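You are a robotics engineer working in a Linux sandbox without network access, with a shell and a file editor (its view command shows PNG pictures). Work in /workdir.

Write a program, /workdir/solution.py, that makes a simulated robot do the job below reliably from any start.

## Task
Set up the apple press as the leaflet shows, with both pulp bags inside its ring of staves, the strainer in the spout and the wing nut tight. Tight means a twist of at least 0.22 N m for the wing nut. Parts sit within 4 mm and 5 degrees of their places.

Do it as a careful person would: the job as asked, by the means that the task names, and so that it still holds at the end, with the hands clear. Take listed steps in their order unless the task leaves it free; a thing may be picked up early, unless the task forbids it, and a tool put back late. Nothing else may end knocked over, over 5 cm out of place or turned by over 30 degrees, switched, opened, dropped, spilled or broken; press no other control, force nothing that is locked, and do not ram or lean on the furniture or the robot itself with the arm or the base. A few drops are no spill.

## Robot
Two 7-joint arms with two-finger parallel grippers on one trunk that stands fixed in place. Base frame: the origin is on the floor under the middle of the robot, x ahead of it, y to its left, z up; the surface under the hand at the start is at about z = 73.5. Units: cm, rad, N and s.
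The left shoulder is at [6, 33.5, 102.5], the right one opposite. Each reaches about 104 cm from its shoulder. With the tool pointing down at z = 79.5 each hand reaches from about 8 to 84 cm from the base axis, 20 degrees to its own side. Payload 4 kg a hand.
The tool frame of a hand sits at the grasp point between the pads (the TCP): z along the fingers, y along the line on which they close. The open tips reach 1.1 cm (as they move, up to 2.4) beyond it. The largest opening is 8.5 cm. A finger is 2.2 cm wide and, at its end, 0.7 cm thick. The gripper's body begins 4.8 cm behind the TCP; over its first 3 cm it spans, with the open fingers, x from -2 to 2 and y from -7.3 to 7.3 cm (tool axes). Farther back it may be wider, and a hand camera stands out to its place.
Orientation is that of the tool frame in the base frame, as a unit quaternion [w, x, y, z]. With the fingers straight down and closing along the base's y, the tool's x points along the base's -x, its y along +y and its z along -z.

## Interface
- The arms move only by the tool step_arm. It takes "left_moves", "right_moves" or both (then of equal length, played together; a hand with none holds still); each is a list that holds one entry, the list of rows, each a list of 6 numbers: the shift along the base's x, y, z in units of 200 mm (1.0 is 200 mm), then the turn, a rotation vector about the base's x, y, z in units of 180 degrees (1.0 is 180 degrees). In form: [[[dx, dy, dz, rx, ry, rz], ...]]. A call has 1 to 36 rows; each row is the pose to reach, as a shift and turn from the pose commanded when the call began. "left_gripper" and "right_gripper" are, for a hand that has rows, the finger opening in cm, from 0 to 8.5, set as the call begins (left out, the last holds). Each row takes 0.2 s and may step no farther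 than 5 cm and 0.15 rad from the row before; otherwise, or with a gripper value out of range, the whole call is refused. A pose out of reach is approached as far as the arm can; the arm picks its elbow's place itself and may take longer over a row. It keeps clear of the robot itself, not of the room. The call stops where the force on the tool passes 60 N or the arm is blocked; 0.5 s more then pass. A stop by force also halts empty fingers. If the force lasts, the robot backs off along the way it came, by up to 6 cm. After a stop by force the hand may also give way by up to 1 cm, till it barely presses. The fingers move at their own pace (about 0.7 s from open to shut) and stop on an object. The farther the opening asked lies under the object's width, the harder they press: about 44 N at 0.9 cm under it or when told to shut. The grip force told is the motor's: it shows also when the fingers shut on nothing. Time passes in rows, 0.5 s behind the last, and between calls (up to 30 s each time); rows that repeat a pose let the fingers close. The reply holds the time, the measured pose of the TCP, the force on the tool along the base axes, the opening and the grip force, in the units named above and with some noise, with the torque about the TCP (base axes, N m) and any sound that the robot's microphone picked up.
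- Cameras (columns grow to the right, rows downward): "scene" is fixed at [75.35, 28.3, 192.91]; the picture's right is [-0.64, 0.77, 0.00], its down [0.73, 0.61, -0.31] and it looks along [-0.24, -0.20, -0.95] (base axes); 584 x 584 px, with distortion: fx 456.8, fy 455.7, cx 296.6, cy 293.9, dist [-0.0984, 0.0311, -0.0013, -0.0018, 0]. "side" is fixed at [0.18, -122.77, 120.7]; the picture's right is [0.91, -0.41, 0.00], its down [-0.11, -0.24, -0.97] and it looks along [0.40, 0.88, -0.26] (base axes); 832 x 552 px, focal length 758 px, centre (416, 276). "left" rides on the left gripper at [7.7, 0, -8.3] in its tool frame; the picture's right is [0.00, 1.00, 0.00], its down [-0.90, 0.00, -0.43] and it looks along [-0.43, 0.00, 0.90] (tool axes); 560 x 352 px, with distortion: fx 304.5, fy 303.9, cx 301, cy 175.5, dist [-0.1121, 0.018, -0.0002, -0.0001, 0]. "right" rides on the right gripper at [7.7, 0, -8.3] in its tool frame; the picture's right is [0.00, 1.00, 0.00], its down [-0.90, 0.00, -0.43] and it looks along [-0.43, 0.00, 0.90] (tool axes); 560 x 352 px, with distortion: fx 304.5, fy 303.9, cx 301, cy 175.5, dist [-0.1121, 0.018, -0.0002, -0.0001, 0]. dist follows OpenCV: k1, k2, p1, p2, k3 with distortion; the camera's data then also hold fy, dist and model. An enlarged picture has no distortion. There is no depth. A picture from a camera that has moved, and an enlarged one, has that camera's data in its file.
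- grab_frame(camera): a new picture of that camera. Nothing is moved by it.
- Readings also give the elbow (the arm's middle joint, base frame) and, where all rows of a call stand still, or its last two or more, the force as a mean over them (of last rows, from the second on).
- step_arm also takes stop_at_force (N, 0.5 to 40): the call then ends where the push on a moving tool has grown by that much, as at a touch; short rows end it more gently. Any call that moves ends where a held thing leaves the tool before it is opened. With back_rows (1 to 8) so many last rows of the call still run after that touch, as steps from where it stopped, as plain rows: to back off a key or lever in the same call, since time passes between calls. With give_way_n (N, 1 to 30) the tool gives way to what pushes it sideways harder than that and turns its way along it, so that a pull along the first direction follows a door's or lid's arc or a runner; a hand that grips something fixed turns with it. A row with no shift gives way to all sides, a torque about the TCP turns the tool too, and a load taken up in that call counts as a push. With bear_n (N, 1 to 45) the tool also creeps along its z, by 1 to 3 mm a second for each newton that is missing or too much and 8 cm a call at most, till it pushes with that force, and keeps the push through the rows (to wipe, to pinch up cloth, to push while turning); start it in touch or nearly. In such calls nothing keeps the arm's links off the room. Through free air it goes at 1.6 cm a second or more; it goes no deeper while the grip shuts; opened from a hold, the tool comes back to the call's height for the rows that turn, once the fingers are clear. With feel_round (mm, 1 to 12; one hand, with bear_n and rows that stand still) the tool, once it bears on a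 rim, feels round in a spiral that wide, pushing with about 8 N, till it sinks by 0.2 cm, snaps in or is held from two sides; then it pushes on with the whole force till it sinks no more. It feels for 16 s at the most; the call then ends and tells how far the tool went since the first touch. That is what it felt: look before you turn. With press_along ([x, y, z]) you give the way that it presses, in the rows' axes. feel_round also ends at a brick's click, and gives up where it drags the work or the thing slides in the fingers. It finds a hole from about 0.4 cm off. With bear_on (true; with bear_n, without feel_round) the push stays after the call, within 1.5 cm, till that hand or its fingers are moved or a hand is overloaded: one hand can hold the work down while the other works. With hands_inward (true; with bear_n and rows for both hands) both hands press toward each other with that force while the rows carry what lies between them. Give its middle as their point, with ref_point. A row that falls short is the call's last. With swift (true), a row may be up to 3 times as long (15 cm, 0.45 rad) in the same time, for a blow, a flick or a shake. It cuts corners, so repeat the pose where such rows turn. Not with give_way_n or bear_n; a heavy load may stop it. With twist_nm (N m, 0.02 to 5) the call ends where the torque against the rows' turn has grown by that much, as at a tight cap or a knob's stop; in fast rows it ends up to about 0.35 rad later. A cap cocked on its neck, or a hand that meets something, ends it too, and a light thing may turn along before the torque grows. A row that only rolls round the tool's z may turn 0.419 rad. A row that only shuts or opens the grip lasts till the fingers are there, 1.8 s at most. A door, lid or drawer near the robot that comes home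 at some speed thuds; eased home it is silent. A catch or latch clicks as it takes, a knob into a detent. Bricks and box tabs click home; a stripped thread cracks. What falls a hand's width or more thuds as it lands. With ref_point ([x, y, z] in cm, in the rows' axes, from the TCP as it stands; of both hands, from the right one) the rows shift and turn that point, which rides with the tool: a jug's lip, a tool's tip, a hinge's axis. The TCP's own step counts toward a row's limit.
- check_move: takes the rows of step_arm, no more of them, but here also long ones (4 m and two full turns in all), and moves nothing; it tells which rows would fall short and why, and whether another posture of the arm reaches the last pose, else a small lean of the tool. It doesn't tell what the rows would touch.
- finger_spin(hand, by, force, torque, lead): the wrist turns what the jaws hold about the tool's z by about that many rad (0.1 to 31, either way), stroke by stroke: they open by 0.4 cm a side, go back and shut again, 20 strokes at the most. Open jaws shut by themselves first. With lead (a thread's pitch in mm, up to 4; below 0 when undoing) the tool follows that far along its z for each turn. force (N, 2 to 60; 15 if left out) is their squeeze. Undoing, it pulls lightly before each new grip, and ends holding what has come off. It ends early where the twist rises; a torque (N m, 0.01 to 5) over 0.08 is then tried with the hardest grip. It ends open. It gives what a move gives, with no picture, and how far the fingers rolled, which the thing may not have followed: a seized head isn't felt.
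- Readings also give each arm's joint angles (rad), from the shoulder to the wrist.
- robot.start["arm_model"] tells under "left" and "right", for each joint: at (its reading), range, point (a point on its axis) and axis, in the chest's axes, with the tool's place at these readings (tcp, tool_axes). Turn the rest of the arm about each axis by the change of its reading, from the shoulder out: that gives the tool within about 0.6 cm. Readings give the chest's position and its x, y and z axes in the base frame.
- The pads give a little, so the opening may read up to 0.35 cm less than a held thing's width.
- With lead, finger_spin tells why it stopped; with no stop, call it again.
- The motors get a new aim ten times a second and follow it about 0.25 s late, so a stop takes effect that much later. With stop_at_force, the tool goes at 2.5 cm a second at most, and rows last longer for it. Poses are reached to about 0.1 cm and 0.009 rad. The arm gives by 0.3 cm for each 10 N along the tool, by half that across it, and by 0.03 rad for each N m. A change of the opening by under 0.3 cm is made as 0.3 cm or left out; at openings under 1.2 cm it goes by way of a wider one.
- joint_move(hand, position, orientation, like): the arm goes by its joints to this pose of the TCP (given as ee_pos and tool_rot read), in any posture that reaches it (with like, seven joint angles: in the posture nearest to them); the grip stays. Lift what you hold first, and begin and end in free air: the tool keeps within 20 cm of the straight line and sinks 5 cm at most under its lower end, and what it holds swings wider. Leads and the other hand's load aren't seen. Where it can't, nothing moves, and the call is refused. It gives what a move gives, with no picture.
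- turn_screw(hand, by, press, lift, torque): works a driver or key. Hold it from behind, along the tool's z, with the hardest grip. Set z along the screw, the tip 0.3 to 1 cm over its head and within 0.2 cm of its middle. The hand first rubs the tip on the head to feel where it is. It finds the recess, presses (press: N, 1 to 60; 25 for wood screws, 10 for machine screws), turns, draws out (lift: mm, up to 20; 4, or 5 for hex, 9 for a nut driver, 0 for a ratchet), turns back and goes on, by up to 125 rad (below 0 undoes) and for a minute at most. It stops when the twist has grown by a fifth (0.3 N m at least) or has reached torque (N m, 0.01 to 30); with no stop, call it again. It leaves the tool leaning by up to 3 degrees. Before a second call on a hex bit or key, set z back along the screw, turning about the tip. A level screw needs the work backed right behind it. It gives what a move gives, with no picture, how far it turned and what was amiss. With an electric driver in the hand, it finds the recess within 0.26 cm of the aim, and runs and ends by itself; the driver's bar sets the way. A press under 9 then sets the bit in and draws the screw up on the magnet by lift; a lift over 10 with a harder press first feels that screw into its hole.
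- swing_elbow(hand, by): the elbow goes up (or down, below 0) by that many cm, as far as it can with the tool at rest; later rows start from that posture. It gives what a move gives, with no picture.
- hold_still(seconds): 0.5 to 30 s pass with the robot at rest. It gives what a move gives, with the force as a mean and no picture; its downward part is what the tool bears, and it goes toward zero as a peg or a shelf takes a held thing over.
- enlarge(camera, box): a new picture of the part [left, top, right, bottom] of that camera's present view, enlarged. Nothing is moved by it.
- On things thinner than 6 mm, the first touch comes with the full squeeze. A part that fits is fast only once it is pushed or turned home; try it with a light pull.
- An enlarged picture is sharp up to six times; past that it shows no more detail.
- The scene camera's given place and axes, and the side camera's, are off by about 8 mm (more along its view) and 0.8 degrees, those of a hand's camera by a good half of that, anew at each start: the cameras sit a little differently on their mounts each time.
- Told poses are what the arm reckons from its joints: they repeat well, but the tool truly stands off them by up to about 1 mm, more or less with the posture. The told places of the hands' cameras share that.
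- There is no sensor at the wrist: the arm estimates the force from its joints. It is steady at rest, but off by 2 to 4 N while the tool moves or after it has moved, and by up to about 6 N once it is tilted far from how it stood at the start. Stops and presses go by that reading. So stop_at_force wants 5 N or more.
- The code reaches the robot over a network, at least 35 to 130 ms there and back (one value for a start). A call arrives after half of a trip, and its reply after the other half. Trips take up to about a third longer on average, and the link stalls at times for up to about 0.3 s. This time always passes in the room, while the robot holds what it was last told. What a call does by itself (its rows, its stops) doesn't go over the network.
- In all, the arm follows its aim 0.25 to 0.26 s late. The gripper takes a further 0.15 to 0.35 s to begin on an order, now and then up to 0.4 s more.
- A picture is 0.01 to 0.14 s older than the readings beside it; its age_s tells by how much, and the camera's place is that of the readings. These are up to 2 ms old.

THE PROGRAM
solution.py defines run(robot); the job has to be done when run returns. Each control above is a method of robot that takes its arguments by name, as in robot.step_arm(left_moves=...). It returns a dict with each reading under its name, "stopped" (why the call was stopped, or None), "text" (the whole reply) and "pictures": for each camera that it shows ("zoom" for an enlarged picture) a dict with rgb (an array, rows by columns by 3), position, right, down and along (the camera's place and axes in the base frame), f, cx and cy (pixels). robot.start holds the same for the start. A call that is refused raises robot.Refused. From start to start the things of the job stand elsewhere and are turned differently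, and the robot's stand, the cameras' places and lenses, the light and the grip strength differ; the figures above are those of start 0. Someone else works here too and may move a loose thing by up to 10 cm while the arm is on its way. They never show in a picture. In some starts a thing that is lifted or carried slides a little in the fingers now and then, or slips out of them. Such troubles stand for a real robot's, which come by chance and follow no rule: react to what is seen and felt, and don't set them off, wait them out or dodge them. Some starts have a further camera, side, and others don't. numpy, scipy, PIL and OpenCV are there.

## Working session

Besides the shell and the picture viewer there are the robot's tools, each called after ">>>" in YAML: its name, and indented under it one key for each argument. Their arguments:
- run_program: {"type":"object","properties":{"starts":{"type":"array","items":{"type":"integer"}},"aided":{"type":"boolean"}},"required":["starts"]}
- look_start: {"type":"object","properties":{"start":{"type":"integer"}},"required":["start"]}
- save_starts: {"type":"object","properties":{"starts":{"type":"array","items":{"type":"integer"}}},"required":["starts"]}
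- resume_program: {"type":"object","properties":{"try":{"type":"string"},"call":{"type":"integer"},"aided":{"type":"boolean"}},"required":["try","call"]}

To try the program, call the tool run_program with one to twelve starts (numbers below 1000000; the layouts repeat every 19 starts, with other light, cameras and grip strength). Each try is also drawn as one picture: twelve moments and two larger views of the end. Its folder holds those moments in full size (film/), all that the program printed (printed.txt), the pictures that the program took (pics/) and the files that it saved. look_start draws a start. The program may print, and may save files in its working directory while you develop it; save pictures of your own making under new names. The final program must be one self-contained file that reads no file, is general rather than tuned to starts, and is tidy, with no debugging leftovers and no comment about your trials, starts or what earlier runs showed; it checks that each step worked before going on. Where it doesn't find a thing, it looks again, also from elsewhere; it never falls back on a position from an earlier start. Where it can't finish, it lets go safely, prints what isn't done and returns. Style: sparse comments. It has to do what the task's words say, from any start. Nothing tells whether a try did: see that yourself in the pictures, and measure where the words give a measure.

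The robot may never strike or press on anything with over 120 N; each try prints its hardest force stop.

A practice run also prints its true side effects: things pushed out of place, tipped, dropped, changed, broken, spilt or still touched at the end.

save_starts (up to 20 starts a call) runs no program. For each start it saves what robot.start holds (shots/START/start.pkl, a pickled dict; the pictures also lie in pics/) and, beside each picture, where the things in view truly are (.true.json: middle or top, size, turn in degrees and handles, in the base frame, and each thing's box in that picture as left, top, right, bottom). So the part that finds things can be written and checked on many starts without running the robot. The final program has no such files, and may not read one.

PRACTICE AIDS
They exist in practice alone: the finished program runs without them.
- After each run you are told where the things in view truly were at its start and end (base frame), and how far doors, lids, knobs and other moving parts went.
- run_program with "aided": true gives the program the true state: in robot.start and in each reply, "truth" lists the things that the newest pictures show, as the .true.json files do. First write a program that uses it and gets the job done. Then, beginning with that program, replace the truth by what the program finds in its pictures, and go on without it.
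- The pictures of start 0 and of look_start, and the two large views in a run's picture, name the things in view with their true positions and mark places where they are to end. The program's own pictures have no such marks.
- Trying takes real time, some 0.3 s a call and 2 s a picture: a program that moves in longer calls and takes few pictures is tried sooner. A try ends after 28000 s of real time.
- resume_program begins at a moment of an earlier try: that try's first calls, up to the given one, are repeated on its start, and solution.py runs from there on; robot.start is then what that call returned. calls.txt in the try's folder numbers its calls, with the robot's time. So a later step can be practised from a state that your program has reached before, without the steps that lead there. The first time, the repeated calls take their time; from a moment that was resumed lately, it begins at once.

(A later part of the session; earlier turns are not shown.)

>>> run_program:
  starts: [19,20,21,22,24,25,26,28,30,32,34,35]

```text
start 19: the program ran to its end; ended at 38 s after 12 calls; force stops 0; side effects: none; picture: runs/006_start19/film.png
truly, at the start (base frame, cm): apple press pan middle [54.5, 2.1, 83.4], turned -90.0 degrees; beech stave middle [46.2, 31.7, 79.6], turned 6.0 degrees; beech stave middle [51.5, 32.3, 79.6], turned 6.0 degrees; beech stave middle [56.9, 32.9, 79.6], turned 6.0 degrees; beech stave middle [46.8, 26.5, 79.6], turned 6.0 degrees; beech stave middle [52.1, 27.1, 79.6], turned 6.0 degrees; beech stave middle [57.5, 27.7, 79.6], turned 6.0 degrees; beech stave middle [34.9, -14.0, 79.6], turned 1.0 degrees; beech stave middle [40.3, -13.9, 79.6], turned 1.0 degrees; beech stave middle [45.7, -13.8, 79.6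], turned 1.0 degrees; beech stave middle [35.0, -19.2, 79.6], turned 1.0 degrees; beech stave middle [40.4, -19.1, 79.6], turned 1.0 degrees; beech stave middle [45.8, -19.0, 79.6], turned 1.0 degrees; apple pulp bag middle [34.2, 8.1, 76.5], turned 154.0 degrees; apple pulp bag middle [33.6, 53.8, 76.5], turned 16.0 degrees; spout strainer middle [34.6, 27.8, 75.8], turned -95.0 degrees
truly, at the end (base frame, cm): apple press pan middle [54.5, 2.1, 83.4], turned -90.0 degrees; beech stave middle [46.2, 31.7, 79.6], turned 6.0 degrees; beech stave middle [51.5, 32.3, 79.6], turned 6.0 degrees; beech stave middle [56.9, 32.9, 79.6], turned 6.0 degrees; beech stave middle [46.8, 26.5, 79.6], turned 6.0 degrees; beech stave middle [52.1, 27.1, 79.6], turned 6.0 degrees; beech stave middle [57.5, 27.7, 79.6], turned 6.0 degrees; beech stave middle [34.9, -14.0, 79.6], turned 1.0 degrees; beech stave middle [40.3, -13.9, 79.6], turned 1.0 degrees; beech stave middle [45.7, -13.8, 79.6], turned 1.0 degrees; beech stave middle [35.0, -19.2, 79.6], turned 1.0 degrees; beech stave middle [40.4, -19.1, 79.6], turned 1.0 degrees; beech stave middle [45.8, -19.0, 79.6], turned 1.0 degrees; apple pulp bag middle [34.2, 8.1, 76.5], turned 154.0 degrees; apple pulp bag middle [33.6, 53.8, 76.5], turned 16.0 degrees; spout strainer middle [34.6, 27.8, 75.8], turned -95.0 degrees

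start 20: the program ran to its end; ended at 39 s after 12 calls; force stops 0; side effects: none; picture: runs/006_start20/film.png
truly, at the start (base frame, cm): apple press pan middle [55.6, 8.3, 83.4], turned -89.0 degrees; beech stave middle [49.2, 37.0, 79.6], turned -10.0 degrees; beech stave middle [54.5, 36.1, 79.6], turned -10.0 degrees; beech stave middle [59.8, 35.2, 79.6], turned -10.0 degrees; beech stave middle [48.3, 31.9, 79.6], turned -10.0 degrees; beech stave middle [53.6, 31.0, 79.6], turned -10.0 degrees; beech stave middle [59.0, 30.1, 79.6], turned -10.0 degrees; beech stave middle [46.8, -8.7, 79.6], turned -5.0 degrees; beech stave middle [52.2, -9.2, 79.6], turned -5.0 degrees; beech stave middle [57.5, -9.6, 79.6], turned -5.0 degrees; beech stave middle [46.4, -13.9, 79.6], turned -5.0 degrees; beech stave middle [51.7, -14.3, 79.6], turned -5.0 degrees; beech stave middle [57.1, -14.8, 79.6], turned -5.0 degrees; apple pulp bag middle [74.3, 44.7, 76.5], turned 99.0 degrees; apple pulp bag middle [77.5, 31.7, 76.5], turned 54.0 degrees; spout strainer middle [37.0, 34.1, 75.8], turned -78.0 degrees
truly, at the end (base frame, cm): apple press pan middle [55.6, 8.3, 83.4], turned -89.0 degrees; beech stave middle [49.2, 37.0, 79.6], turned -10.0 degrees; beech stave middle [54.5, 36.1, 79.6], turned -10.0 degrees; beech stave middle [59.8, 35.2, 79.6], turned -10.0 degrees; beech stave middle [48.3, 31.9, 79.6], turned -10.0 degrees; beech stave middle [53.6, 31.0, 79.6], turned -10.0 degrees; beech stave middle [59.0, 30.1, 79.6], turned -10.0 degrees; beech stave middle [46.8, -8.7, 79.6], turned -5.0 degrees; beech stave middle [52.2, -9.2, 79.6], turned -5.0 degrees; beech stave middle [57.5, -9.6, 79.6], turned -5.0 degrees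; beech stave middle [46.4, -13.9, 79.6], turned -5.0 degrees; beech stave middle [51.7, -14.3, 79.6], turned -5.0 degrees; beech stave middle [57.1, -14.8, 79.6], turned -5.0 degrees; apple pulp bag middle [74.3, 44.7, 76.5], turned 99.0 degrees; apple pulp bag middle [77.5, 31.7, 76.5], turned 54.0 degrees; spout strainer middle [37.0, 34.1, 75.8], turned -78.0 degrees

start 21: the program ran to its end; ended at 38 s after 12 calls; force stops 0; side effects: none; picture: runs/006_start21/film.png
truly, at the start (base frame, cm): apple press pan middle [53.0, 4.7, 83.4], turned -97.0 degrees; beech stave middle [49.4, 26.2, 79.6], turned -1.0 degrees; beech stave middle [54.8, 26.0, 79.6], turned -1.0 degrees; beech stave middle [60.2, 25.9, 79.6], turned -1.0 degrees; beech stave middle [49.3, 21.0, 79.6], turned -1.0 degrees; beech stave middle [54.7, 20.8, 79.6], turned -1.0 degrees; beech stave middle [60.1, 20.7, 79.6], turned -1.0 degrees; beech stave middle [38.8, -12.5, 79.6], turned 2.0 degrees; beech stave middle [44.2, -12.3, 79.6], turned 2.0 degrees; beech stave middle [49.6, -12.2, 79.6], turned 2.0 degrees; beech stave middle [39.0, -17.7, 79.6], turned 2.0 degrees; beech stave middle [44.4, -17.5, 79.6], turned 2.0 degrees; beech stave middle [49.8, -17.4, 79.6], turned 2.0 degrees; apple pulp bag middle [30.9, 35.7, 76.5], turned -60.0 degrees; apple pulp bag middle [44.6, 45.8, 76.5], turned 163.0 degrees; spout strainer middle [41.1, 28.3, 75.8], turned -93.0 degrees
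truly, at the end (base frame, cm): apple press pan middle [53.0, 4.7, 83.4], turned -97.0 degrees; beech stave middle [49.4, 26.2, 79.6], turned -1.0 degrees; beech stave middle [54.8, 26.0, 79.6], turned -1.0 degrees; beech stave middle [60.2, 25.9, 79.6], turned -1.0 degrees; beech stave middle [49.3, 21.0, 79.6], turned -1.0 degrees; beech stave middle [54.7, 20.8, 79.6], turned -1.0 degrees; beech stave middle [60.1, 20.7, 79.6], turned -1.0 degrees; beech stave middle [38.8, -12.5, 79.6], turned 2.0 degrees; beech stave middle [44.2, -12.3, 79.6], turned 2.0 degrees; beech stave middle [49.6, -12.2, 79.6], turned 2.0 degrees; beech stave middle [39.0, -17.7, 79.6], turned 2.0 degrees; beech stave middle [44.4, -17.5, 79.6], turned 2.0 degrees; beech stave middle [49.8, -17.4, 79.6], turned 2.0 degrees; apple pulp bag middle [30.9, 35.7, 76.5], turned -60.0 degrees; apple pulp bag middle [44.6, 45.8, 76.5], turned 163.0 degrees; spout strainer middle [41.1, 28.3, 75.8], turned -93.0 degrees

start 22: the program ran to its end; ended at 39 s after 12 calls; force stops 0; side effects: none; picture: runs/006_start22/film.png
truly, at the start (base frame, cm): apple press pan middle [55.5, 10.6, 83.4], turned -94.0 degrees; beech stave middle [53.9, 32.7, 79.6], turned 12.0 degrees; beech stave middle [59.2, 33.9, 79.6], turned 12.0 degrees; beech stave middle [64.5, 35.0, 79.6], turned 12.0 degrees; beech stave middle [55.0, 27.6, 79.6], turned 12.0 degrees; beech stave middle [60.3, 28.8, 79.6], turned 12.0 degrees; beech stave middle [65.6, 30.0, 79.6], turned 12.0 degrees; beech stave middle [54.3, -6.6, 79.6], turned 7.0 degrees; beech stave middle [59.6, -6.0, 79.6], turned 7.0 degrees; beech stave middle [65.0, -5.3, 79.6], turned 7.0 degrees; beech stave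 middle [54.9, -11.8, 79.6], turned 7.0 degrees; beech stave middle [60.3, -11.1, 79.6], turned 7.0 degrees; beech stave middle [65.6, -10.5, 79.6], turned 7.0 degrees; apple pulp bag middle [65.9, 44.7, 76.5], turned 102.0 degrees; apple pulp bag middle [54.3, 46.6, 76.5], turned -47.0 degrees; spout strainer middle [43.1, 36.0, 75.8], turned -128.0 degrees
truly, at the end (base frame, cm): apple press pan middle [55.5, 10.6, 83.4], turned -94.0 degrees; beech stave middle [53.9, 32.7, 79.6], turned 12.0 degrees; beech stave middle [59.2, 33.9, 79.6], turned 12.0 degrees; beech stave middle [64.5, 35.0, 79.6], turned 12.0 degrees; beech stave middle [55.0, 27.6, 79.6], turned 12.0 degrees; beech stave middle [60.3, 28.8, 79.6], turned 12.0 degrees; beech stave middle [65.6, 30.0, 79.6], turned 12.0 degrees; beech stave middle [54.3, -6.6, 79.6], turned 7.0 degrees; beech stave middle [59.6, -6.0, 79.6], turned 7.0 degrees; beech stave middle [65.0, -5.3, 79.6], turned 7.0 degrees; beech stave middle [54.9, -11.8, 79.6], turned 7.0 degrees; beech stave middle [60.3, -11.1, 79.6], turned 7.0 degrees; beech stave middle [65.6, -10.5, 79.6], turned 7.0 degrees; apple pulp bag middle [65.9, 44.7, 76.5], turned 102.0 degrees; apple pulp bag middle [54.3, 46.6, 76.5], turned -47.0 degrees; spout strainer middle [43.1, 36.0, 75.8], turned -128.0 degrees

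start 24: the program ran to its end; ended at 39 s after 12 calls; force stops 0; side effects: none; picture: runs/006_start24/film.png
truly, at the start (base frame, cm): apple press pan middle [45.6, 14.6, 83.4], turned -176.0 degrees; beech stave middle [38.3, 38.7, 79.6], turned 4.0 degrees; beech stave middle [43.7, 39.1, 79.6], turned 4.0 degrees; beech stave middle [49.1, 39.5, 79.6], turned 4.0 degrees; beech stave middle [38.7, 33.5, 79.6], turned 4.0 degrees; beech stave middle [44.1, 33.9, 79.6], turned 4.0 degrees; beech stave middle [49.5, 34.3, 79.6], turned 4.0 degrees; beech stave middle [46.3, -3.0, 79.6], turned -5.0 degrees; beech stave middle [51.7, -3.5, 79.6], turned -5.0 degrees; beech stave middle [57.1, -4.0, 79.6], turned -5.0 degrees; beech stave middle [45.8, -8.2, 79.6], turned -5.0 degrees; beech stave middle [51.2, -8.7, 79.6], turned -5.0 degrees; beech stave middle [56.6, -9.2, 79.6], turned -5.0 degrees; apple pulp bag middle [27.4, 46.0, 76.5], turned -92.0 degrees; apple pulp bag middle [35.6, 67.0, 76.5], turned 75.0 degrees; spout strainer middle [29.1, 30.9, 75.8], turned -99.0 degrees
truly, at the end (base frame, cm): apple press pan middle [45.6, 14.6, 83.4], turned -176.0 degrees; beech stave middle [38.3, 38.7, 79.6], turned 4.0 degrees; beech stave middle [43.7, 39.1, 79.6], turned 4.0 degrees; beech stave middle [49.1, 39.5, 79.6], turned 4.0 degrees; beech stave middle [38.7, 33.5, 79.6], turned 4.0 degrees; beech stave middle [44.1, 33.9, 79.6], turned 4.0 degrees; beech stave middle [49.5, 34.3, 79.6], turned 4.0 degrees; beech stave middle [46.3, -3.0, 79.6], turned -5.0 degrees; beech stave middle [51.7, -3.5, 79.6], turned -5.0 degrees; beech stave middle [57.1, -4.0, 79.6], turned -5.0 degrees; beech stave middle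 [45.8, -8.2, 79.6], turned -5.0 degrees; beech stave middle [51.2, -8.7, 79.6], turned -5.0 degrees; beech stave middle [56.6, -9.2, 79.6], turned -5.0 degrees; apple pulp bag middle [27.4, 46.0, 76.5], turned -92.0 degrees; apple pulp bag middle [35.6, 67.0, 76.5], turned 75.0 degrees; spout strainer middle [29.1, 30.9, 75.8], turned -99.0 degrees

start 25: the program ran to its end; ended at 38 s after 12 calls; force stops 0; side effects: none; picture: runs/006_start25/film.png
truly, at the start (base frame, cm): apple press pan middle [52.3, 3.2, 83.4], turned -83.0 degrees; beech stave middle [55.6, 26.5, 79.6], turned -11.0 degrees; beech stave middle [60.9, 25.5, 79.6], turned -11.0 degrees; beech stave middle [66.2, 24.5, 79.6], turned -11.0 degrees; beech stave middle [54.7, 21.4, 79.6], turned -11.0 degrees; beech stave middle [60.0, 20.4, 79.6], turned -11.0 degrees; beech stave middle [65.3, 19.4, 79.6], turned -11.0 degrees; beech stave middle [50.0, -16.8, 79.6], turned 7.0 degrees; beech stave middle [55.3, -16.1, 79.6], turned 7.0 degrees; beech stave middle [60.7, -15.4, 79.6], turned 7.0 degrees; beech stave middle [50.7, -22.0, 79.6], turned 7.0 degrees; beech stave middle [56.0, -21.3, 79.6], turned 7.0 degrees; beech stave middle [61.4, -20.6, 79.6], turned 7.0 degrees; apple pulp bag middle [28.4, 5.1, 76.5], turned 126.0 degrees; apple pulp bag middle [34.7, 40.2, 76.5], turned 25.0 degrees; spout strainer middle [36.5, 29.6, 75.8], turned -97.0 degrees
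truly, at the end (base frame, cm): apple press pan middle [52.3, 3.2, 83.4], turned -83.0 degrees; beech stave middle [55.6, 26.5, 79.6], turned -11.0 degrees; beech stave middle [60.9, 25.5, 79.6], turned -11.0 degrees; beech stave middle [66.2, 24.5, 79.6], turned -11.0 degrees; beech stave middle [54.7, 21.4, 79.6], turned -11.0 degrees; beech stave middle [60.0, 20.4, 79.6], turned -11.0 degrees; beech stave middle [65.3, 19.4, 79.6], turned -11.0 degrees; beech stave middle [50.0, -16.8, 79.6], turned 7.0 degrees; beech stave middle [55.3, -16.1, 79.6], turned 7.0 degrees; beech stave middle [60.7, -15.4, 79.6], turned 7.0 degrees; beech stave middle [50.7, -22.0, 79.6], turned 7.0 degrees; beech stave middle [56.0, -21.3, 79.6], turned 7.0 degrees; beech stave middle [61.4, -20.6, 79.6], turned 7.0 degrees; apple pulp bag middle [28.4, 5.1, 76.5], turned 126.0 degrees; apple pulp bag middle [34.7, 40.2, 76.5], turned 25.0 degrees; spout strainer middle [36.5, 29.6, 75.8], turned -97.0 degrees

start 26: the program ran to its end; ended at 38 s after 12 calls; force stops 0; side effects: none; picture: runs/006_start26/film.png
truly, at the start (base frame, cm): apple press pan middle [67.5, 2.8, 83.4], turned -95.0 degrees; beech stave middle [67.7, 33.7, 79.6], turned -21.0 degrees; beech stave middle [72.7, 31.8, 79.6], turned -21.0 degrees; beech stave middle [77.7, 29.8, 79.6], turned -21.0 degrees; beech stave middle [65.8, 28.9, 79.6], turned -21.0 degrees; beech stave middle [70.8, 26.9, 79.6], turned -21.0 degrees; beech stave middle [75.8, 24.9, 79.6], turned -21.0 degrees; beech stave middle [64.2, -15.3, 79.6], turned -2.0 degrees; beech stave middle [69.6, -15.5, 79.6], turned -2.0 degrees; beech stave middle [75.0, -15.7, 79.6], turned -2.0 degrees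; beech stave middle [64.0, -20.5, 79.6], turned -2.0 degrees; beech stave middle [69.4, -20.7, 79.6], turned -2.0 degrees; beech stave middle [74.8, -20.9, 79.6], turned -2.0 degrees; apple pulp bag middle [51.0, 37.1, 76.5], turned 95.0 degrees; apple pulp bag middle [56.8, 50.6, 76.5], turned -44.0 degrees; spout strainer middle [49.9, 21.2, 75.8], turned -96.0 degrees
truly, at the end (base frame, cm): apple press pan middle [67.5, 2.8, 83.4], turned -95.0 degrees; beech stave middle [67.7, 33.7, 79.6], turned -21.0 degrees; beech stave middle [72.7, 31.8, 79.6], turned -21.0 degrees; beech stave middle [77.7, 29.8, 79.6], turned -21.0 degrees; beech stave middle [65.8, 28.9, 79.6], turned -21.0 degrees; beech stave middle [70.8, 26.9, 79.6], turned -21.0 degrees; beech stave middle [75.8, 24.9, 79.6], turned -21.0 degrees; beech stave middle [64.2, -15.3, 79.6], turned -2.0 degrees; beech stave middle [69.6, -15.5, 79.6], turned -2.0 degrees; beech stave middle [75.0, -15.7, 79.6], turned -2.0 degrees; beech stave middle [64.0, -20.5, 79.6], turned -2.0 degrees; beech stave middle [69.4, -20.7, 79.6], turned -2.0 degrees; beech stave middle [74.8, -20.9, 79.6], turned -2.0 degrees; apple pulp bag middle [51.0, 37.1, 76.5], turned 95.0 degrees; apple pulp bag middle [56.8, 50.6, 76.5], turned -44.0 degrees; spout strainer middle [49.9, 21.2, 75.8], turned -96.0 degrees

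start 28: the program ran to its end; ended at 38 s after 12 calls; force stops 0; side effects: none; picture: runs/006_start28/film.png
truly, at the start (base frame, cm): apple press pan middle [60.9, -0.4, 83.4], turned -82.0 degrees; beech stave middle [61.8, 26.8, 79.6], turned -30.0 degrees; beech stave middle [66.5, 24.1, 79.6], turned -30.0 degrees; beech stave middle [71.2, 21.5, 79.6], turned -30.0 degrees; beech stave middle [59.2, 22.3, 79.6], turned -30.0 degrees; beech stave middle [63.9, 19.6, 79.6], turned -30.0 degrees; beech stave middle [68.6, 16.9, 79.6], turned -30.0 degrees; beech stave middle [50.6, -19.0, 79.6], turned -31.0 degrees; beech stave middle [55.2, -21.8, 79.6], turned -31.0 degrees; beech stave middle [59.8, -24.6, 79.6], turned -31.0 degrees; beech stave middle [47.9, -23.5, 79.6], turned -31.0 degrees; beech stave middle [52.5, -26.3, 79.6], turned -31.0 degrees; beech stave middle [57.1, -29.1, 79.6], turned -31.0 degrees; apple pulp bag middle [44.7, 31.5, 76.5], turned 57.0 degrees; apple pulp bag middle [52.9, 42.9, 76.5], turned -174.0 degrees; spout strainer middle [41.9, 16.4, 75.8], turned -98.0 degrees
truly, at the end (base frame, cm): apple press pan middle [60.9, -0.4, 83.4], turned -82.0 degrees; beech stave middle [61.8, 26.8, 79.6], turned -30.0 degrees; beech stave middle [66.5, 24.1, 79.6], turned -30.0 degrees; beech stave middle [71.2, 21.5, 79.6], turned -30.0 degrees; beech stave middle [59.2, 22.3, 79.6], turned -30.0 degrees; beech stave middle [63.9, 19.6, 79.6], turned -30.0 degrees; beech stave middle [68.6, 16.9, 79.6], turned -30.0 degrees; beech stave middle [50.6, -19.0, 79.6], turned -31.0 degrees; beech stave middle [55.2, -21.8, 79.6], turned -31.0 degrees; beech stave middle [59.8, -24.6, 79.6],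 turned -31.0 degrees; beech stave middle [47.9, -23.5, 79.6], turned -31.0 degrees; beech stave middle [52.5, -26.3, 79.6], turned -31.0 degrees; beech stave middle [57.1, -29.1, 79.6], turned -31.0 degrees; apple pulp bag middle [44.7, 31.5, 76.5], turned 57.0 degrees; apple pulp bag middle [52.9, 42.9, 76.5], turned -174.0 degrees; spout strainer middle [41.9, 16.4, 75.8], turned -98.0 degrees

start 30: the program ran to its end; ended at 33 s after 12 calls; force stops 0; side effects: none; picture: runs/006_start30/film.png
truly, at the start (base frame, cm): apple press pan middle [63.1, 8.7, 83.4], turned 92.0 degrees; beech stave middle [70.6, 33.1, 79.6], turned -19.0 degrees; beech stave middle [75.7, 31.3, 79.6], turned -19.0 degrees; beech stave middle [80.8, 29.6, 79.6], turned -19.0 degrees; beech stave middle [68.9, 28.2, 79.6], turned -19.0 degrees; beech stave middle [74.0, 26.4, 79.6], turned -19.0 degrees; beech stave middle [79.1, 24.7, 79.6], turned -19.0 degrees; beech stave middle [62.1, -8.6, 79.6], turned -10.0 degrees; beech stave middle [67.4, -9.5, 79.6], turned -10.0 degrees; beech stave middle [72.7, -10.5, 79.6], turned -10.0 degrees; beech stave middle [61.2, -13.7, 79.6], turned -10.0 degrees; beech stave middle [66.5, -14.7, 79.6], turned -10.0 degrees; beech stave middle [71.8, -15.6, 79.6], turned -10.0 degrees; apple pulp bag middle [76.2, 49.9, 76.5], turned 163.0 degrees; apple pulp bag middle [55.1, 44.7, 76.5], turned -8.0 degrees; spout strainer middle [46.2, 28.6, 75.8], turned -93.0 degrees
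truly, at the end (base frame, cm): apple press pan middle [63.1, 8.7, 83.4], turned 92.0 degrees; beech stave middle [70.6, 33.1, 79.6], turned -19.0 degrees; beech stave middle [75.7, 31.3, 79.6], turned -19.0 degrees; beech stave middle [80.8, 29.6, 79.6], turned -19.0 degrees; beech stave middle [68.9, 28.2, 79.6], turned -19.0 degrees; beech stave middle [74.0, 26.4, 79.6], turned -19.0 degrees; beech stave middle [79.1, 24.7, 79.6], turned -19.0 degrees; beech stave middle [62.1, -8.6, 79.6], turned -10.0 degrees; beech stave middle [67.4, -9.5, 79.6], turned -10.0 degrees; beech stave middle [72.7, -10.5, 79.6], turned -10.0 degrees; beech stave middle [61.2, -13.7, 79.6], turned -10.0 degrees; beech stave middle [66.5, -14.7, 79.6], turned -10.0 degrees; beech stave middle [71.8, -15.6, 79.6], turned -10.0 degrees; apple pulp bag middle [76.2, 49.9, 76.5], turned 163.0 degrees; apple pulp bag middle [55.1, 44.7, 76.5], turned -8.0 degrees; spout strainer middle [46.2, 28.6, 75.8], turned -93.0 degrees

start 32: the program ran to its end; ended at 39 s after 12 calls; force stops 0; side effects: none; picture: runs/006_start32/film.png
truly, at the start (base frame, cm): apple press pan middle [64.4, 13.7, 83.4], turned -92.0 degrees; beech stave middle [59.3, 34.9, 79.6], turned 11.0 degrees; beech stave middle [64.6, 35.9, 79.6], turned 11.0 degrees; beech stave middle [69.9, 37.0, 79.6], turned 11.0 degrees; beech stave middle [60.3, 29.8, 79.6], turned 11.0 degrees; beech stave middle [65.6, 30.8, 79.6], turned 11.0 degrees; beech stave middle [70.9, 31.9, 79.6], turned 11.0 degrees; beech stave middle [60.7, -3.1, 79.6], turned -18.0 degrees; beech stave middle [65.8, -4.8, 79.6], turned -18.0 degrees; beech stave middle [71.0, -6.4, 79.6], turned -18.0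 degrees; beech stave middle [59.1, -8.1, 79.6], turned -18.0 degrees; beech stave middle [64.2, -9.7, 79.6], turned -18.0 degrees; beech stave middle [69.4, -11.4, 79.6], turned -18.0 degrees; apple pulp bag middle [44.5, 45.7, 76.5], turned -31.0 degrees; apple pulp bag middle [45.7, 58.8, 76.5], turned -105.0 degrees; spout strainer middle [43.2, 30.6, 75.8], turned -116.0 degrees
truly, at the end (base frame, cm): apple press pan middle [64.4, 13.7, 83.4], turned -92.0 degrees; beech stave middle [59.3, 34.9, 79.6], turned 11.0 degrees; beech stave middle [64.6, 35.9, 79.6], turned 11.0 degrees; beech stave middle [69.9, 37.0, 79.6], turned 11.0 degrees; beech stave middle [60.3, 29.8, 79.6], turned 11.0 degrees; beech stave middle [65.6, 30.8, 79.6], turned 11.0 degrees; beech stave middle [70.9, 31.9, 79.6], turned 11.0 degrees; beech stave middle [60.7, -3.1, 79.6], turned -18.0 degrees; beech stave middle [65.8, -4.8, 79.6], turned -18.0 degrees; beech stave middle [71.0, -6.4, 79.6], turned -18.0 degrees; beech stave middle [59.1, -8.1, 79.6], turned -18.0 degrees; beech stave middle [64.2, -9.7, 79.6], turned -18.0 degrees; beech stave middle [69.4, -11.4, 79.6], turned -18.0 degrees; apple pulp bag middle [44.5, 45.7, 76.5], turned -31.0 degrees; apple pulp bag middle [45.7, 58.8, 76.5], turned -105.0 degrees; spout strainer middle [43.2, 30.6, 75.8], turned -116.0 degrees

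start 34: the program ran to its end; ended at 40 s after 12 calls; force stops 0; side effects: none; picture: runs/006_start34/film.png
truly, at the start (base frame, cm): apple press pan middle [63.2, 16.7, 83.4], turned -96.0 degrees; beech stave middle [54.5, 38.5, 79.6], turned -1.0 degrees; beech stave middle [59.9, 38.4, 79.6], turned -1.0 degrees; beech stave middle [65.3, 38.4, 79.6], turned -1.0 degrees; beech stave middle [54.4, 33.3, 79.6], turned -1.0 degrees; beech stave middle [59.8, 33.2, 79.6], turned -1.0 degrees; beech stave middle [65.2, 33.2, 79.6], turned -1.0 degrees; beech stave middle [50.0, -6.4, 79.6], turned 31.0 degrees; beech stave middle [54.6, -3.7, 79.6], turned 31.0 degrees; beech stave middle [59.3, -0.9, 79.6], turned 31.0 degrees; beech stave middle [52.6, -10.9, 79.6], turned 31.0 degrees; beech stave middle [57.3, -8.1, 79.6], turned 31.0 degrees; beech stave middle [61.9, -5.4, 79.6], turned 31.0 degrees; apple pulp bag middle [46.4, 51.9, 76.5], turned -156.0 degrees; apple pulp bag middle [54.9, 62.2, 76.5], turned -180.0 degrees; spout strainer middle [43.5, 38.8, 75.8], turned -79.0 degrees
truly, at the end (base frame, cm): apple press pan middle [63.2, 16.7, 83.4], turned -96.0 degrees; beech stave middle [54.5, 38.5, 79.6], turned -1.0 degrees; beech stave middle [59.9, 38.4, 79.6], turned -1.0 degrees; beech stave middle [65.3, 38.4, 79.6], turned -1.0 degrees; beech stave middle [54.4, 33.3, 79.6], turned -1.0 degrees; beech stave middle [59.8, 33.2, 79.6], turned -1.0 degrees; beech stave middle [65.2, 33.2, 79.6], turned -1.0 degrees; beech stave middle [50.0, -6.4, 79.6], turned 31.0 degrees; beech stave middle [54.6, -3.7, 79.6], turned 31.0 degrees; beech stave middle [59.3, -0.9, 79.6], turned 31.0 degrees; beech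 stave middle [52.6, -10.9, 79.6], turned 31.0 degrees; beech stave middle [57.3, -8.1, 79.6], turned 31.0 degrees; beech stave middle [61.9, -5.4, 79.6], turned 31.0 degrees; apple pulp bag middle [46.4, 51.9, 76.5], turned -156.0 degrees; apple pulp bag middle [54.9, 62.2, 76.5], turned -180.0 degrees; spout strainer middle [43.5, 38.8, 75.8], turned -79.0 degrees

start 35: the program ran to its end; ended at 38 s after 12 calls; force stops 0; side effects: none; picture: runs/006_start35/film.png
truly, at the start (base frame, cm): apple press pan middle [65.0, 12.9, 83.4], turned -85.0 degrees; beech stave middle [60.4, 37.7, 79.6], turned -8.0 degrees; beech stave middle [65.7, 36.9, 79.6], turned -8.0 degrees; beech stave middle [71.0, 36.1, 79.6], turned -8.0 degrees; beech stave middle [59.6, 32.6, 79.6], turned -8.0 degrees; beech stave middle [64.9, 31.8, 79.6], turned -8.0 degrees; beech stave middle [70.3, 31.0, 79.6], turned -8.0 degrees; beech stave middle [59.4, -4.1, 79.6], turned -4.0 degrees; beech stave middle [64.7, -4.4, 79.6], turned -4.0 degrees; beech stave middle [70.1, -4.8, 79.6], turned -4.0 degrees; beech stave middle [59.0, -9.2, 79.6], turned -4.0 degrees; beech stave middle [64.4, -9.6, 79.6], turned -4.0 degrees; beech stave middle [69.8, -10.0, 79.6], turned -4.0 degrees; apple pulp bag middle [57.1, 56.9, 76.5], turned 71.0 degrees; apple pulp bag middle [42.0, 49.3, 76.5], turned 131.0 degrees; spout strainer middle [51.4, 36.6, 75.8], turned -90.0 degrees
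truly, at the end (base frame, cm): apple press pan middle [65.0, 12.9, 83.4], turned -85.0 degrees; beech stave middle [60.4, 37.7, 79.6], turned -8.0 degrees; beech stave middle [65.7, 36.9, 79.6], turned -8.0 degrees; beech stave middle [71.0, 36.1, 79.6], turned -8.0 degrees; beech stave middle [59.6, 32.6, 79.6], turned -8.0 degrees; beech stave middle [64.9, 31.8, 79.6], turned -8.0 degrees; beech stave middle [70.3, 31.0, 79.6], turned -8.0 degrees; beech stave middle [59.4, -4.1, 79.6], turned -4.0 degrees; beech stave middle [64.7, -4.4, 79.6], turned -4.0 degrees; beech stave middle [70.1, -4.8, 79.6], turned -4.0 degrees; beech stave middle [59.0, -9.2, 79.6], turned -4.0 degrees; beech stave middle [64.4, -9.6, 79.6], turned -4.0 degrees; beech stave middle [69.8, -10.0, 79.6], turned -4.0 degrees; apple pulp bag middle [57.1, 56.9, 76.5], turned 71.0 degrees; apple pulp bag middle [42.0, 49.3, 76.5], turned 131.0 degrees; spout strainer middle [51.4, 36.6, 75.8], turned -90.0 degrees
```

```bash
cd /workdir
cat > w/s1.py <<'E'
import pickle,numpy as np,cv2,glob
rows=[]
for s in (19,22,26,34):
    o=pickle.load(open(f'../runs/006_start{s}/out.pkl','rb'))
    rows.append(np.hstack([o[k]['rgb'][:,:,::-1] for k in ('l3','l1','r1')]))
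cv2.imwrite('a.png',np.vstack(rows))
for f in sorted(glob.glob('../runs/006_*/out.pkl')):
    o=pickle.load(open(f,'rb')); print(f[-12:-8],[np.median(o[k]['rgb'][60:220,150:450].reshape(-1,3),0).astype(int).tolist() for k in o])
E
cd w; python3 s1.py
```

```text
rt19 [[115, 110, 105], [122, 112, 107], [134, 132, 127], [144, 150, 151], [151, 159, 160], [164, 172, 176]]
rt20 [[147, 141, 133], [136, 119, 105], [136, 134, 127], [121, 119, 112], [141, 147, 144], [178, 181, 176]]
rt21 [[94, 97, 101], [103, 95, 90], [93, 101, 109], [102, 105, 109], [113, 121, 130], [121, 129, 141]]
rt22 [[92, 95, 98], [107, 107, 108], [96, 99, 101], [104, 102, 98], [115, 127, 132], [137, 150, 156]]
rt24 [[154, 165, 180], [211, 190, 187], [128, 139, 151], [151, 166, 183], [186, 203, 225], [185, 201, 224]]
rt25 [[132, 133, 133], [162, 157, 156], [109, 115, 116], [119, 120, 119], [152, 158, 161], [149, 155, 156]]
rt26 [[121, 133, 140], [125, 137, 146], [105, 108, 109], [105, 96, 87], [112, 126, 135], [131, 147, 160]]
rt28 [[130, 134, 139], [119, 120, 122], [135, 142, 148], [109, 101, 96], [120, 126, 128], [139, 144, 148]]
rt30 [[114, 124, 136], [92, 101, 112], [92, 97, 104], [83, 75, 73], [91, 102, 113], [102, 114, 124]]
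rt32 [[140, 150, 165], [133, 140, 157], [131, 139, 152], [107, 87, 78], [126, 137, 152], [135, 147, 165]]
rt34 [[149, 158, 164], [110, 106, 107], [132, 141, 147], [100, 82, 69], [102, 106, 108], [134, 137, 140]]
rt35 [[116, 127, 140], [129, 136, 147], [103, 110, 120], [102, 92, 84], [107, 117, 126], [128, 141, 151]]
```

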